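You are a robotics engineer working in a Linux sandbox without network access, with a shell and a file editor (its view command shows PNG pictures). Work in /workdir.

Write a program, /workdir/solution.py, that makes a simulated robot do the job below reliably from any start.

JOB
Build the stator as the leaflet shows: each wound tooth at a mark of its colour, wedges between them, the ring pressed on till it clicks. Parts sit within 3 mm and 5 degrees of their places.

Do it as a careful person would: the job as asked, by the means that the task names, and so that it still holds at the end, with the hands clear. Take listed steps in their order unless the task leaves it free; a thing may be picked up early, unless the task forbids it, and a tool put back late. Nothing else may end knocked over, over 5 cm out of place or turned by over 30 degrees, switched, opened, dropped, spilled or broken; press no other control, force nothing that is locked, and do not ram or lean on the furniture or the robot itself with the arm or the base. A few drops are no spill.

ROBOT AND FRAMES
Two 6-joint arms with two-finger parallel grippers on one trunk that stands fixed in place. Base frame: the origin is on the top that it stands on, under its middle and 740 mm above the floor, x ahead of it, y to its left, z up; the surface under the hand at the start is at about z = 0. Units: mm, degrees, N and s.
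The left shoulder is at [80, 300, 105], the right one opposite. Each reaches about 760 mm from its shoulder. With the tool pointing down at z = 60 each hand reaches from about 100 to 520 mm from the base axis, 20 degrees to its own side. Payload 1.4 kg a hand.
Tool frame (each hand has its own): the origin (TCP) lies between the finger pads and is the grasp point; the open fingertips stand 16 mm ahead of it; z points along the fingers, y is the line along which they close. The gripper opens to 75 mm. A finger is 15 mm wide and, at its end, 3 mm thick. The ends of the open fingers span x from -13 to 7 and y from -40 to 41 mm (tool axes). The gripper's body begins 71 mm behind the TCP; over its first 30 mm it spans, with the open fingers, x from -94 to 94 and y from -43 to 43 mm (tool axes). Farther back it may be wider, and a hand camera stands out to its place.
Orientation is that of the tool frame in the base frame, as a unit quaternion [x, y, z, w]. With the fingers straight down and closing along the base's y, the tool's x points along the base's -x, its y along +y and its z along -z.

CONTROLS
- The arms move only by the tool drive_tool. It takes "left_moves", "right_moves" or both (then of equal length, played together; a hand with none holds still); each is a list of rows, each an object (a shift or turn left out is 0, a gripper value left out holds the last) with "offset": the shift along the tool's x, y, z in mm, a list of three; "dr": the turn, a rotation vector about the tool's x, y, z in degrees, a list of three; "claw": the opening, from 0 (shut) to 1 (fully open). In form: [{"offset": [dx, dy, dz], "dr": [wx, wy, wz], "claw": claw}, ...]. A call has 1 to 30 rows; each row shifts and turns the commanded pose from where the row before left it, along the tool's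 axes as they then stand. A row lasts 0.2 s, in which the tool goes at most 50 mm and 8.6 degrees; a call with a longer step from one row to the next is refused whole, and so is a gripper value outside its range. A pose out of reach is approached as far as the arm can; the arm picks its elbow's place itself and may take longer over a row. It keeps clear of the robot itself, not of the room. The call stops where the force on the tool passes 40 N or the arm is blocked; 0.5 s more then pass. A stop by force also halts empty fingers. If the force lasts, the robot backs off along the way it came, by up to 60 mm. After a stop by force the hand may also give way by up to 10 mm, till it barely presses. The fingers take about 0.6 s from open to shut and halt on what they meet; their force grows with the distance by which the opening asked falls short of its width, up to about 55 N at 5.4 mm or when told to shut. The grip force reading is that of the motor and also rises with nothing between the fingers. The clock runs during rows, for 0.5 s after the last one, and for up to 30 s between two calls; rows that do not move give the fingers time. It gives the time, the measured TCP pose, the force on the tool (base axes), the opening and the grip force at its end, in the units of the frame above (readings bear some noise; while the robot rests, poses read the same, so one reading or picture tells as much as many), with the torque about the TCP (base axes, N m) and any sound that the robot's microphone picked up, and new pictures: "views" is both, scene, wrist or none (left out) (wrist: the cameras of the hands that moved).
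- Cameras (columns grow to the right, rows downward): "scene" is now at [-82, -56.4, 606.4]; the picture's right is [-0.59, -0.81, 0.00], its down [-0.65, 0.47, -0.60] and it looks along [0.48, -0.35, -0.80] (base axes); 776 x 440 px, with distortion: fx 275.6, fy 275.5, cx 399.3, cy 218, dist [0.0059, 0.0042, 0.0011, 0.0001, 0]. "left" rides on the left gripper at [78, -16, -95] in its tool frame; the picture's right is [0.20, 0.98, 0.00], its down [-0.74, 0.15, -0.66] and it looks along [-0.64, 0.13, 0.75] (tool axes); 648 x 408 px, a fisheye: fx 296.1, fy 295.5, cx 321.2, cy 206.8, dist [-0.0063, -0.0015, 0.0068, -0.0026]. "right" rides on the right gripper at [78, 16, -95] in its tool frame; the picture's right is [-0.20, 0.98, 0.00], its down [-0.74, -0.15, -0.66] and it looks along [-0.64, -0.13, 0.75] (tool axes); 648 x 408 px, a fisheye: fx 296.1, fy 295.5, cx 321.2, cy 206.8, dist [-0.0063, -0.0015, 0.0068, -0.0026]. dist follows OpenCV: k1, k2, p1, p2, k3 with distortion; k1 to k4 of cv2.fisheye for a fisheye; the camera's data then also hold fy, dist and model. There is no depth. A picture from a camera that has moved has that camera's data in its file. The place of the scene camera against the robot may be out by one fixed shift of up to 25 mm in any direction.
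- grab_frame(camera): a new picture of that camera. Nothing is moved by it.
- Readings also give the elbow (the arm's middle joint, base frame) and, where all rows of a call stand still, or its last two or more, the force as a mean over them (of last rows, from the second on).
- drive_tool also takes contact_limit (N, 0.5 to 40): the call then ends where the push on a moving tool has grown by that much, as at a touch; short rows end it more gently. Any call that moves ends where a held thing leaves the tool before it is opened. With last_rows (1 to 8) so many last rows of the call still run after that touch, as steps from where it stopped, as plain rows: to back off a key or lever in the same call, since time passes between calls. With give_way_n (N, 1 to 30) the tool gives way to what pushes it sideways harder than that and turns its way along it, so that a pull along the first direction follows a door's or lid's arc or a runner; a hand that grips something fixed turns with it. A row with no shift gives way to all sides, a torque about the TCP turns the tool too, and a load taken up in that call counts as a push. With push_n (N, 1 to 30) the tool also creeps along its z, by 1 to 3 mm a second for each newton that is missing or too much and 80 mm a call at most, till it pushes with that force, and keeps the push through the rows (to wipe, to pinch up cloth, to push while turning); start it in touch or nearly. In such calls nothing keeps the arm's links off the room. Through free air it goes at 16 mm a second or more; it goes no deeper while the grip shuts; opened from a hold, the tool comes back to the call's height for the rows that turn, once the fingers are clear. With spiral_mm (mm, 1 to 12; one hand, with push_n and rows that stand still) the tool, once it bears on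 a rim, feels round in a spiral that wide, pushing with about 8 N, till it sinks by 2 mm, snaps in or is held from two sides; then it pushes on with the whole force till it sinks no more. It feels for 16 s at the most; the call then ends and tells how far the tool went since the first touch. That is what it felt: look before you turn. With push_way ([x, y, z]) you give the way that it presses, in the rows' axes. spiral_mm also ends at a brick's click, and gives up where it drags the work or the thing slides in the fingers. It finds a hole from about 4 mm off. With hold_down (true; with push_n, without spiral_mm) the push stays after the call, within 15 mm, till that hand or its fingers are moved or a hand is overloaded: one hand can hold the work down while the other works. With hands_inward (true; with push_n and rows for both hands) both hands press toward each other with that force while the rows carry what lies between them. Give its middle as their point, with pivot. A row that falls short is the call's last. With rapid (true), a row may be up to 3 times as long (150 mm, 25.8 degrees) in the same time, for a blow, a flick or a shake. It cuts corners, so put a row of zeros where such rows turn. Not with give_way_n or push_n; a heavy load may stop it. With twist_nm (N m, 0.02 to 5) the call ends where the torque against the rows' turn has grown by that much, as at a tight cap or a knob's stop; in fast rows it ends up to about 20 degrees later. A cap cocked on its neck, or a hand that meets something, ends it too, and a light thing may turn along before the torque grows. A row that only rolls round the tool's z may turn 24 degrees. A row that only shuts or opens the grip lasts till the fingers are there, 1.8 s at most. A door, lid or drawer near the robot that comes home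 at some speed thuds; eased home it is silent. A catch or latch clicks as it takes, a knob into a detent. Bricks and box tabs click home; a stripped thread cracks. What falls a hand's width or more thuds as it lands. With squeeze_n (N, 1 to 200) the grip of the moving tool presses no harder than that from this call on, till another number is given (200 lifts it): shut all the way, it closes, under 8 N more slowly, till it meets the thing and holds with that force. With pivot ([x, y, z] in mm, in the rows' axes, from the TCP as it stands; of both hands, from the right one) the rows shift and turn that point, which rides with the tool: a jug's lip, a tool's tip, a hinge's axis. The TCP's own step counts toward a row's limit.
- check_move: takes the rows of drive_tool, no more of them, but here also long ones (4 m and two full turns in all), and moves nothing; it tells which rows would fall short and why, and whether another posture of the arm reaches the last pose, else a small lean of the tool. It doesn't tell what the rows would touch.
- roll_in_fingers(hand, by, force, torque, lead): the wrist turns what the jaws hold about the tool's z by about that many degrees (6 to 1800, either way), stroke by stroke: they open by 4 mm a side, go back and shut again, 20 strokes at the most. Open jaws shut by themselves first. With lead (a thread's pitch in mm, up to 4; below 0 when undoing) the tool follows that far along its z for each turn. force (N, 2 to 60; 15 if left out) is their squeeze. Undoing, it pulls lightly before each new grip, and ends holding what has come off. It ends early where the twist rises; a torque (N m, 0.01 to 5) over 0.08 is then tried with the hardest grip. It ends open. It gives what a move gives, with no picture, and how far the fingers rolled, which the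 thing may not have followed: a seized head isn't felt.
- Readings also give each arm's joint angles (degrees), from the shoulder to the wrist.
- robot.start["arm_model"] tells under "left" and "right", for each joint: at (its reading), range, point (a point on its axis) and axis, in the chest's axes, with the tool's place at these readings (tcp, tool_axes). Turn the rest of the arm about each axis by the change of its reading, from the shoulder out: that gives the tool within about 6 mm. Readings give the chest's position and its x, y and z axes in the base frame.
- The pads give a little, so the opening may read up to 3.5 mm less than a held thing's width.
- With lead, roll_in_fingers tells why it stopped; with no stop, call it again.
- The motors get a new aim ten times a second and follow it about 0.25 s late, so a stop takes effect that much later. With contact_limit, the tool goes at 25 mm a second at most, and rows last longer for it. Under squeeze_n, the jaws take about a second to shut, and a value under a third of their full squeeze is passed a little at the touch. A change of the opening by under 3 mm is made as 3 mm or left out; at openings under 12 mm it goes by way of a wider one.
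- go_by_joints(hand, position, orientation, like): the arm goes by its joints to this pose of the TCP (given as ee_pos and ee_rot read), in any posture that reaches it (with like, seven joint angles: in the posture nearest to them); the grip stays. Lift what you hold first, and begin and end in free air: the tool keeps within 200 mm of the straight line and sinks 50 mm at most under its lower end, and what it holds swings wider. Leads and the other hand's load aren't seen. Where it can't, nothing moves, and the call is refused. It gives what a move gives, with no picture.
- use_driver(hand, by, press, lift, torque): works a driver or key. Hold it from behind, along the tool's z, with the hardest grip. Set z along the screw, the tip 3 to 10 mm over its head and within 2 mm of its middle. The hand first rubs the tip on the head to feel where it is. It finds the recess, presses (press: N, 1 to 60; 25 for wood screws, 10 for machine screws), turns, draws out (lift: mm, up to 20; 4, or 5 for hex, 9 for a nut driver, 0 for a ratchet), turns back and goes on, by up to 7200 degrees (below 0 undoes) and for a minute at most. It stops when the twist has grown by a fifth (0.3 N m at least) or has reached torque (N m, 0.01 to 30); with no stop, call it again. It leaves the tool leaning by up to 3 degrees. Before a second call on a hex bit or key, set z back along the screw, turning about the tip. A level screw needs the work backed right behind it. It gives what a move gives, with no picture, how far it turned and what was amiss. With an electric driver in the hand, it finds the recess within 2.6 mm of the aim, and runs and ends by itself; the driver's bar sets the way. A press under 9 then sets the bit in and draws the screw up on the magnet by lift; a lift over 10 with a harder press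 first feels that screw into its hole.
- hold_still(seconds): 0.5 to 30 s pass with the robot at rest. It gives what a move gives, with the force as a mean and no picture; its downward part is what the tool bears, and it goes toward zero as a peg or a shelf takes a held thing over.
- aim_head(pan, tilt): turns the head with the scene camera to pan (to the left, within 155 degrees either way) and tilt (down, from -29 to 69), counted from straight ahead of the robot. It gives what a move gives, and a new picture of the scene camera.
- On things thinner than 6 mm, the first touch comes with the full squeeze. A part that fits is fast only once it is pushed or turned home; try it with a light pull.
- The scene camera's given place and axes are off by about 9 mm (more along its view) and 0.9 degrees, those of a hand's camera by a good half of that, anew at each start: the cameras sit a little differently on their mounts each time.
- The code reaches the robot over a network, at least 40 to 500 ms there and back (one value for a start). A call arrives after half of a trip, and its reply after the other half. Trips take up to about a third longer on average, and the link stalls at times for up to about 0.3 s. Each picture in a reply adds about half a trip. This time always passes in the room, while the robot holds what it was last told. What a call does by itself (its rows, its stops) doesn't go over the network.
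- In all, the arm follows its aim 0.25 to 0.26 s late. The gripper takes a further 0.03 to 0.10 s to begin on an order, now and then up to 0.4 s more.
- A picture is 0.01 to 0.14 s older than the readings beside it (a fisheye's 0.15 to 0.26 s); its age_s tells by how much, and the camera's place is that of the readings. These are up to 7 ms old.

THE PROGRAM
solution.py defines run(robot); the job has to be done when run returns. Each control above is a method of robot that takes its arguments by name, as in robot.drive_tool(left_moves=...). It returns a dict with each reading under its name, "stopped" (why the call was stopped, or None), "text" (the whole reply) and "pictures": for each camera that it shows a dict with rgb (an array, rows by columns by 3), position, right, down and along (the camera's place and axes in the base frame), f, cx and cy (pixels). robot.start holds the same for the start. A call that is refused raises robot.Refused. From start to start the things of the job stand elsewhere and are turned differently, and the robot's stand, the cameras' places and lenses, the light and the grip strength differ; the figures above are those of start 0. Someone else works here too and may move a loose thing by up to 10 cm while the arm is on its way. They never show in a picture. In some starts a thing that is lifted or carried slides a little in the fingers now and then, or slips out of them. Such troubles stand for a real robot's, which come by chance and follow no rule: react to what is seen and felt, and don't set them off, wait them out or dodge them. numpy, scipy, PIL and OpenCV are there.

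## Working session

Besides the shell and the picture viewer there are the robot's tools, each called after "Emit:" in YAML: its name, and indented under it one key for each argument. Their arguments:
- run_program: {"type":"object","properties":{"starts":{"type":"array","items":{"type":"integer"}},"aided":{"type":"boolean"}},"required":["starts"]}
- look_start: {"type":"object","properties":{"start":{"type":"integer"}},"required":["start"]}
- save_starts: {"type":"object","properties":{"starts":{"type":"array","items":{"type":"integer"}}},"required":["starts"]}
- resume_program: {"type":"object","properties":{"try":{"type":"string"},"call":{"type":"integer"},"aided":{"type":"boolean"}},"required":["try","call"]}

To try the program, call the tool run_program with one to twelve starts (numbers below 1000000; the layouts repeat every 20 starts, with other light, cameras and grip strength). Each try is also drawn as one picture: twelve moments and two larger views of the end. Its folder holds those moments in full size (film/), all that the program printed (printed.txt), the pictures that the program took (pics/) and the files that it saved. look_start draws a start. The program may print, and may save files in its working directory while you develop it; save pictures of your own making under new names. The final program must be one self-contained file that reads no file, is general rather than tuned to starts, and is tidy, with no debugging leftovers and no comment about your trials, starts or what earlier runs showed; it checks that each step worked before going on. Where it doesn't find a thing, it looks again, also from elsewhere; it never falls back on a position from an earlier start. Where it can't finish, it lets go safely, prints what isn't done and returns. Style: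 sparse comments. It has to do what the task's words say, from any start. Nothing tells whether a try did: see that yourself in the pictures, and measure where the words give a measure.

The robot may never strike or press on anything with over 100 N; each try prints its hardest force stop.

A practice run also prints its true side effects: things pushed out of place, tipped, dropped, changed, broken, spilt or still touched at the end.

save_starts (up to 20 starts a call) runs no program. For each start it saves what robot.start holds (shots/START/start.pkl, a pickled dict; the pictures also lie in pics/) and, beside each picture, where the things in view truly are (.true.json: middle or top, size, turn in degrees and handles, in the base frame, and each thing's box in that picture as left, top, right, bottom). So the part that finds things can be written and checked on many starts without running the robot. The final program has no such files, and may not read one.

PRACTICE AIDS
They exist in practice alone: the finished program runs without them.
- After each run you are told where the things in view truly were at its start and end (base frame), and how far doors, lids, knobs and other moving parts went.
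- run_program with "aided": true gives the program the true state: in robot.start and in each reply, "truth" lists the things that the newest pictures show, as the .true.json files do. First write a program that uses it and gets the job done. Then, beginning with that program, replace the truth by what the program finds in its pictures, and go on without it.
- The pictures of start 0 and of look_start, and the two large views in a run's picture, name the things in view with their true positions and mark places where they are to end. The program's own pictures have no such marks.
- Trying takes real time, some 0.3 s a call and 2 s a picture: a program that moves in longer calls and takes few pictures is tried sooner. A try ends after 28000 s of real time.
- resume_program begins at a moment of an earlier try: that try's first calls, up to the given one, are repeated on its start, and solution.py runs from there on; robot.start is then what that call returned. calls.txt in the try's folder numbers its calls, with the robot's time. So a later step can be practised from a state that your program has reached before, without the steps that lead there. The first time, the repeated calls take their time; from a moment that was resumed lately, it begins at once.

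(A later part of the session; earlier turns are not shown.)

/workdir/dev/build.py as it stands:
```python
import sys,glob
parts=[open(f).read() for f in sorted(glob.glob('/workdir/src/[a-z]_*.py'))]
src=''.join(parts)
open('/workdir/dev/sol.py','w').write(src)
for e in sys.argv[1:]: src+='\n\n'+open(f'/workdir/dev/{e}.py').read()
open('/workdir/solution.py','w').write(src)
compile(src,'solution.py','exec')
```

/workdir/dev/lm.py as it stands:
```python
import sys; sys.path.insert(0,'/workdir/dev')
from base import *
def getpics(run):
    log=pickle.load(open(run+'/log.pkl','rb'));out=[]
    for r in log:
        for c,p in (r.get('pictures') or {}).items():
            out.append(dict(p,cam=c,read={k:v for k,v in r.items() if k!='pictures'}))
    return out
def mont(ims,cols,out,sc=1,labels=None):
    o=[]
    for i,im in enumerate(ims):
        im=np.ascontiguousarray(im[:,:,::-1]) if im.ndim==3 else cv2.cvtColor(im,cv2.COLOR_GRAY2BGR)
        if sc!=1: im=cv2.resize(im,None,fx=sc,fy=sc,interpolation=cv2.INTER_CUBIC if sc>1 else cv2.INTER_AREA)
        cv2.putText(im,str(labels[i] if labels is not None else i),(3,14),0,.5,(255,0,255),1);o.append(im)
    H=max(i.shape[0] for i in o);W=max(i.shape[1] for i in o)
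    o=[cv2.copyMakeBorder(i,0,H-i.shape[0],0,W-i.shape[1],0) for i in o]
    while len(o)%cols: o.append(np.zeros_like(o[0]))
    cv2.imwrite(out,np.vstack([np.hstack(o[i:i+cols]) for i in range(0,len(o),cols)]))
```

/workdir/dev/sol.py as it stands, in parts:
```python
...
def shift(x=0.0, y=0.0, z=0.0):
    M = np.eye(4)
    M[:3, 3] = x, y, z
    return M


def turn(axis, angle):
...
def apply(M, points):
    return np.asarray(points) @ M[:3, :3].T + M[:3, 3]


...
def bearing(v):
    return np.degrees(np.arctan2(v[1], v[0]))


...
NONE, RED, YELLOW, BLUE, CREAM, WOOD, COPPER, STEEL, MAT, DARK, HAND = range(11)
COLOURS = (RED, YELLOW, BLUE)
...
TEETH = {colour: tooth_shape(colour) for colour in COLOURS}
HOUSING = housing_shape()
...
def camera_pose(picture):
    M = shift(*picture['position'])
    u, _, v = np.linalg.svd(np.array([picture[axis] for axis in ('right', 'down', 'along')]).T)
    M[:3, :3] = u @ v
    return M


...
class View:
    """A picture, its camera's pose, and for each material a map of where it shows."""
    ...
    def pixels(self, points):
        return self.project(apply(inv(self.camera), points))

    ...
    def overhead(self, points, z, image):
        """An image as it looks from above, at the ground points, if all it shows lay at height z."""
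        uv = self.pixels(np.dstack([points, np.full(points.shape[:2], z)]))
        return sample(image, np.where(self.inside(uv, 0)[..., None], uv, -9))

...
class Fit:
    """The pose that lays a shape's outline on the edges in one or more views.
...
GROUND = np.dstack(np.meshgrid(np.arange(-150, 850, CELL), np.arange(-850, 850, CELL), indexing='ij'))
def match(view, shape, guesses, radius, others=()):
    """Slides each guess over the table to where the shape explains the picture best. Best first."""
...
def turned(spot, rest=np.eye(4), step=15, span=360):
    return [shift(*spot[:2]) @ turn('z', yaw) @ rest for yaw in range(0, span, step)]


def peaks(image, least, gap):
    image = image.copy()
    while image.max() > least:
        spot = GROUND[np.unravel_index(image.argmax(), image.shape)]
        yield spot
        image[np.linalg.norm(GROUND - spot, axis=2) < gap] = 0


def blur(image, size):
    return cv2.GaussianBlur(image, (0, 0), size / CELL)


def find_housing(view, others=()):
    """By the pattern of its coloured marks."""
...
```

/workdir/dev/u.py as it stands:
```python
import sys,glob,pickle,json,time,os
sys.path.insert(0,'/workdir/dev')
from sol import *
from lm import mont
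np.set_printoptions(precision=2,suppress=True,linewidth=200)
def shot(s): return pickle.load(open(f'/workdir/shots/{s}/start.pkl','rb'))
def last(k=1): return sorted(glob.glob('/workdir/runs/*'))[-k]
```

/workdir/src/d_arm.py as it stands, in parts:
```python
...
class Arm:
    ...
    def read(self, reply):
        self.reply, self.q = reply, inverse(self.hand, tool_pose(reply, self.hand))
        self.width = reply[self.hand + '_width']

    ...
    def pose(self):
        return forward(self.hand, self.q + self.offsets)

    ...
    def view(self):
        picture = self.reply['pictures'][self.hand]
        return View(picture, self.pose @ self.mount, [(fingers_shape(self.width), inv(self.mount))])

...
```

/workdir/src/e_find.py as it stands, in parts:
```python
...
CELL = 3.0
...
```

```bash
cd /workdir
ls runs/011_start16/*.jpg | tail -6; python - <<'E'
import sys; sys.path.insert(0,'dev')
from u import *
F=sorted(glob.glob('runs/011_start16/s*.jpg'))
mont([cv2.imread(f)[40:680,250:1000,::-1] for f in (F[-4],F[-1])],2,'a.png')
E
```

```text
runs/011_start16/s021_seat.jpg
runs/011_start16/s022_high.jpg
runs/011_start16/s023_low.jpg
runs/011_start16/s024_entry.jpg
runs/011_start16/s025_in.jpg
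runs/011_start16/s026_seat.jpg
```

View /workdir/a.png

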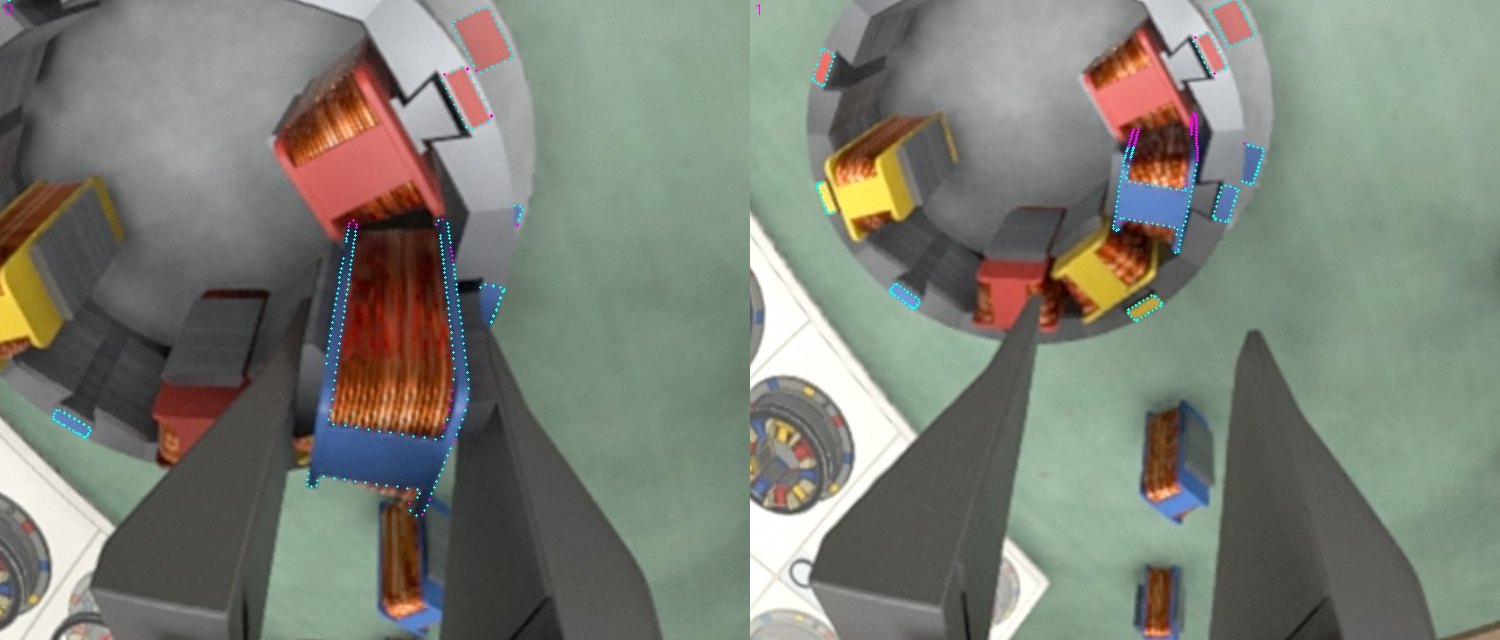

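```bash
cd /workdir; cat > dev/t_scene.py <<'E'
from u import *
names={RED:'red',YELLOW:'yellow',BLUE:'blue'}
E=[];rows=[]
for s in range(20):
    p=shot(s)['pictures']['scene'];v=View(p,camera_pose(p));H=find_housing(v).pose
    v.camera=shift(z=-H[2,3])@v.camera;H=shift(*H[:2,3])@turn('z',bearing(H[:,0]))
    tr=json.load(open(glob.glob(f'/workdir/shots/{s}/pics/*scene.true.json')[0]))
    tr=tr if isinstance(tr,list) else tr['things']
    t0=time.time();found=[]
    mat=v.overhead(GROUND,0,v.maps[MAT])>.5;mat=cv2.morphologyEx(np.uint8(mat),cv2.MORPH_OPEN,np.ones((7,7)))
    hull=cv2.fillConvexPoly(np.zeros(mat.shape,np.float32),cv2.convexHull(cv2.findNonZero(mat)),1)
    for c in COLOURS:
        im=blur(v.overhead(GROUND,55,v.maps[c]),10)*hull*(np.linalg.norm(GROUND-H[:2,3],axis=2)>95)
        for spot in itertools.islice(peaks(im,.1,45),8):
            g=match(v,TEETH[c],turned(spot),25,[(HOUSING,H)]);f=Fit([(v,TEETH[c])],g[0][1],(8,8,2,.5,.5,15),[(HOUSING,H)],(3,2,2))
            t=min([t for t in tr if names[c] in t['name']] or [dict(centre=[999,999,0],yaw=0)],key=lambda t:np.linalg.norm(t['centre'][:2]-f.pose[:2,3]))
            d=f.pose[:2,3]-t['centre'][:2];found.append((c,g[0][0],f.score,*d,(bearing(f.pose[:,0])-t['yaw']+180)%360-180,(bearing(g[0][1][:,0])-t['yaw']+180)%360-180))
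    F=np.array(found);ok=np.hypot(F[:,3],F[:,4])<35;F[:,3:5]-=np.median(F[ok,3:5],0)
    print(s,'n true',sum('tooth' in t['name'] for t in tr),'ok',ok.sum(),'min match %.2f'%F[ok,1].min(),'false',F[~ok,1],'pos max %.0f'%np.hypot(F[ok,3],F[ok,4]).max(),'yaw',F[ok,5].round().astype(int),'%.1fs'%(time.time()-t0))
E
export OMP_NUM_THREADS=1; python dev/t_scene.py
```

```text
0 n true 9 ok 10 min match -0.09 false [ 0.03 -0.03  0.05  0.03 -0.    0.02  0.    0.02 -0.06] pos max 7 yaw [   2    2    0    1    1   -1   -4   -4    1 -179] 1.6s
1 n true 9 ok 11 min match 0.04 false [ 0.02  0.03 -0.05 -0.    0.    0.04  0.01 -0.    0.04  0.02 -0.02] pos max 6 yaw [ -1  -2  -1  -2   0 176  -1   0  -2 170  -1] 2.0s
2 n true 9 ok 11 min match -0.27 false [ 0.41 -0.03  0.05 -0.   -0.09  0.26  0.06  0.08  0.01] pos max 59 yaw [  -1   -5   -9  178   -1    0  155  152   -5   19 -120] 1.9s
3 n true 9 ok 12 min match -0.10 false [ 0.03  0.05 -0.02  0.03  0.    0.02] pos max 27 yaw [  2  -1   1   1   1   1   4   0  -1   3  21 177] 1.6s
4 n true 9 ok 11 min match -0.07 false [ 0.02 -0.05  0.03 -0.01  0.05 -0.    0.    0.04  0.02] pos max 26 yaw [  0   0   0   0  -2   2  50   6   0 173  47] 1.8s
5 n true 9 ok 13 min match -0.05 false [ 0.04  0.12 -0.01 -0.01 -0.   -0.1 ] pos max 7 yaw [  -2   -6   -2  -30    2   -1   -1    2    6   -1    4 -100  165] 1.5s
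6 n true 9 ok 13 min match -0.14 false [-0.04  0.06  0.02  0.03  0.03  0.03  0.06  0.01] pos max 26 yaw [  2  -3   3   2  -1 -10   1  -1 176   3  -3   0  26] 1.7s
7 n true 9 ok 10 min match 0.00 false [ 0.    0.13 -0.05  0.05 -0.01 -0.   -0.01 -0.    0.02] pos max 11 yaw [ -5  -6  -4   2   7 174 166  -1  -6  -3] 1.6s
8 n true 8 ok 9 min match 0.05 false [-0.   -0.   -0.    0.   -0.02  0.    0.17  0.03  0.02 -0.12] pos max 22 yaw [ -1  -7 171  -1 168   2  -1  -1 128] 1.9s
9 n true 9 ok 6 min match -0.01 false [ 0.18 -0.02  0.    0.   -0.   -0.01 -0.    0.04 -0.13 -0.13  0.03  0.03 -0.02] pos max 3 yaw [  -2    0    0 -105   -2    1] 1.8s
10 n true 9 ok 6 min match 0.14 false [-0.02  0.15  0.01 -0.01  0.02  0.    0.12 -0.19  0.02  0.02] pos max 1 yaw [ 3 -8 -1 -1 -1  0] 1.3s
11 n true 9 ok 10 min match -0.10 false [ 0.03 -0.03 -0.    0.   -0.    0.    0.2   0.01  0.04 -0.12] pos max 27 yaw [-4 -3  1  1 -2  1 -2 -5 -6 23] 1.7s
12 n true 9 ok 9 min match -0.09 false [-0.02  0.19  0.04  0.    0.    0.03 -0.09  0.02  0.02] pos max 22 yaw [-11  -7  -2  45  -2   2   0  -2 -25] 1.5s
13 n true 9 ok 14 min match -0.03 false [-0.04 -0.    0.02 -0.01  0.04  0.01  0.02  0.14  0.04] pos max 7 yaw [  5  -2 176   2   1  -1   1 168 178 175  -1   1   6 165] 1.9s
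14 n true 9 ok 11 min match 0.14 false [ 0.02  0.02  0.03 -0.05 -0.09  0.03] pos max 5 yaw [ 1 -5  5  0 -5 -1  0  0 -7  2  0] 1.5s
15 n true 9 ok 12 min match 0.09 false [ 0.03 -0.05  0.03 -0.    0.09 -0.01  0.14 -0.    0.02 -0.05] pos max 8 yaw [  2   4  -3  -1   0  -1  -1 166   2   0  -1 -53] 1.9s
16 n true 9 ok 14 min match -0.22 false [-0.05 -0.   -0.01 -0.01  0.04  0.02 -0.13  0.06  0.01] pos max 27 yaw [  0   3  -1  51  -1   0   0 160 166  -2  -2   1 167  91] 2.2s
17 n true 8 ok 10 min match -0.14 false [ 0.02 -0.03  0.05 -0.01 -0.01  0.04 -0.01  0.02  0.05  0.02] pos max 27 yaw [ -10   -2  175    2    3  176    0   -3 -175   34] 1.8s
18 n true 9 ok 9 min match 0.22 false [ 0.04  0.02  0.02 -0.01 -0.01 -0.1   0.03 -0.02] pos max 4 yaw [ 0  5  1 -1  0 -2 -3 -1 -1] 1.5s
19 n true 9 ok 11 min match -0.07 false [-0.01  0.03  0.04 -0.01 -0.01  0.03  0.02  0.01  0.05] pos max 20 yaw [ 3 -2  1 -7  0  1 24 -1  1 -1 -1] 1.8s
```

```bash
cd /workdir; export OMP_NUM_THREADS=1; cat > dev/t_leaf.py <<'E'
from u import *
from scipy.optimize import least_squares
ims=[]
for s in (0,5):
    p=shot(s)['pictures']['scene'];v=View(p,camera_pose(p));H=find_housing(v).pose
    v.camera=shift(z=-H[2,3])@v.camera
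    val=v.rgb.min(2);m=np.uint8(val>150);n,lab,st,_=cv2.connectedComponentsWithStats(m)
    ims.append(p['rgb'])
mont([i[:300,:450] for i in ims],2,'a.png',1.8)
E
python dev/t_leaf.py
```

```text
(no output)
```

View /workdir/a.png

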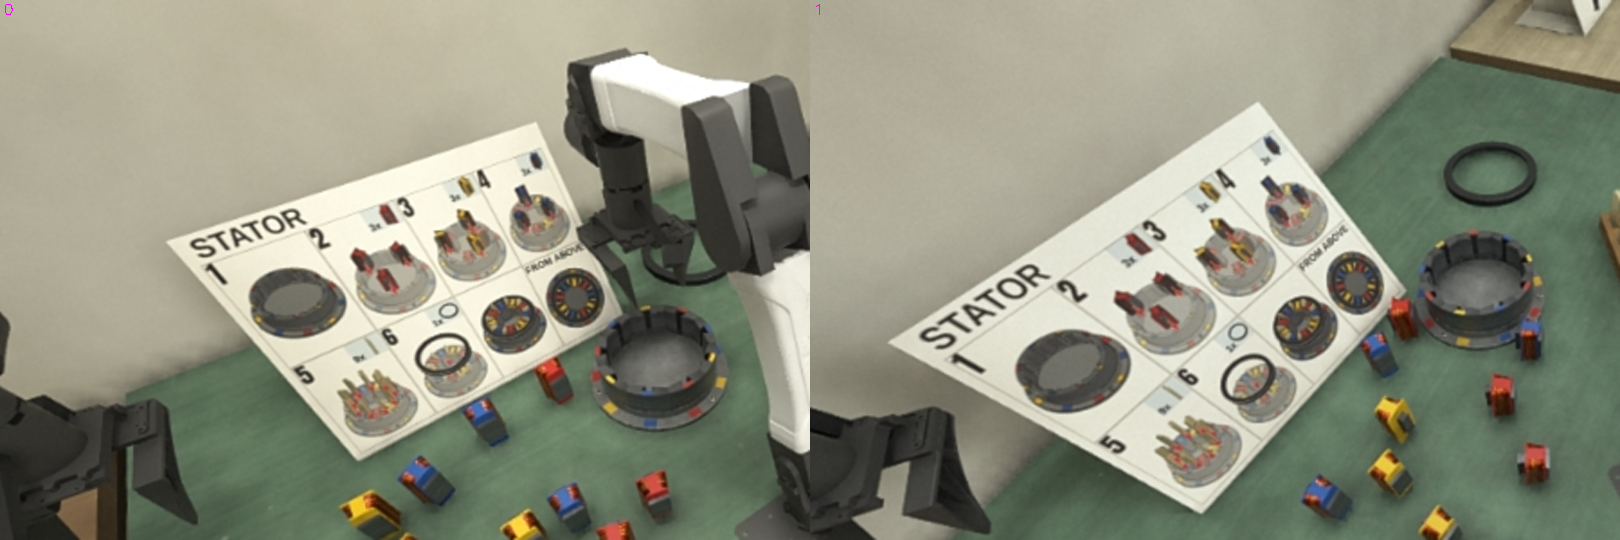

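```bash
cd /workdir; export OMP_NUM_THREADS=1; cat > dev/t_leaf.py <<'E'
from u import *
from scipy.optimize import least_squares
for s,px in ((0,[(166,242),(537,122),(359,461),(629,318)]),(5,[(78,342),(448,102),(392,514),(599,298)])):
    p=shot(s)['pictures']['scene'];v=View(p,camera_pose(p));H=find_housing(v).pose
    v.camera=shift(z=-H[2,3])@v.camera
    def res(x):
        M=shift(x[0],x[1],2)@turn('z',x[2])@turn('y',x[3]);P=[[0,x[4],x[5]],[0,-x[4],x[5]],[0,x[4],0],[0,-x[4],0]]
        return (v.pixels(apply(M,P))-(np.array(px)+.5)/1.8+.5).ravel()
    r=least_squares(res,[500,0,0,20,200,300]);print(r.x,r.fun)
E
python dev/t_leaf.py
python - <<'E'
s=open('/workdir/src/e_find.py').read()
s+='''

def find_mat(view):
    """The part of the ground that the mat covers, as a mask."""
    seen = cv2.morphologyEx(np.uint8(view.overhead(GROUND, 0, view.maps[MAT]) > 0.5), cv2.MORPH_OPEN, np.ones((7, 7)))
    _, labels, sizes, _ = cv2.connectedComponentsWithStats(seen)
    largest = np.uint8(labels == 1 + sizes[1:, cv2.CC_STAT_AREA].argmax())
    return cv2.fillConvexPoly(np.zeros(seen.shape, np.uint8), cv2.convexHull(cv2.findNonZero(largest)), 1) > 0


def find_leaflet(view, mat):
    """The pose of the leaflet's lower edge, with x pointing behind it, or None."""
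    green = view.overhead(GROUND, 0, view.maps[MAT]) > 0.5
    light = view.overhead(GROUND, 0, view.rgb.min(2))
    paper = np.uint8(mat & ~green & (light > 1.5 * np.median(light[green])))
    count, labels, sizes, _ = cv2.connectedComponentsWithStats(cv2.morphologyEx(paper, cv2.MORPH_CLOSE, np.ones((3, 3))))
    if count < 2 or sizes[1:, cv2.CC_STAT_AREA].max() * CELL ** 2 < 15000:
        return None
    paper = labels == 1 + sizes[1:, cv2.CC_STAT_AREA].argmax()
    points = GROUND[paper & (cv2.dilate(np.uint8(green), np.ones((5, 5))) > 0)]
    away, best = bearing(GROUND[paper].mean(0) - view.camera[:2, 3]), (0, None)
    for yaw in away + np.arange(-55, 56):
        local = points @ turn('z', yaw)[:2, :2]
        edge = local[np.abs(local[:, 0] - np.percentile(local[:, 0], 3) - 2) < 5]
        if len(edge) > best[0]:
            best = len(edge), turn('z', yaw) @ shift(np.median(edge[:, 0]), np.percentile(edge[:, 1], (2, 98)).mean())
    return best[1]
'''
open('/workdir/src/e_find.py','w').write(s)
E
python dev/build.py; python - <<'E'
import sys; sys.path.insert(0,'/workdir/dev')
from u import *
ims=[]
for s in range(20):
    p=shot(s)['pictures']['scene'];v=View(p,camera_pose(p));H=find_housing(v).pose
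    v.camera=shift(z=-H[2,3])@v.camera;mat=find_mat(v);L=find_leaflet(v,mat)
    im=v.overhead(GROUND,0,v.rgb);im[~mat]*=.5;im=im.astype(np.uint8)
    if L is not None:
        a,b=apply(L,[[0,-215,0],[0,215,0]]);f=lambda p:(int((p[1]+850)/3),int((p[0]+150)/3));cv2.line(im,f(a),f(b),(255,0,255),3)
    ims.append(im[::-1,::-1])
mont(ims,5,'a.png',.55)
E
```

```text
[472.27 -68.22   3.64  31.15 212.16 301.99] [ 0.34 -0.17  0.34 -0.31 -0.21  0.69 -0.7  -0.23]
[342.04 119.47  37.32  30.36 203.62 300.15] [-0.28 -0.68  0.56  0.77  0.53  0.77 -0.88 -0.73]
```

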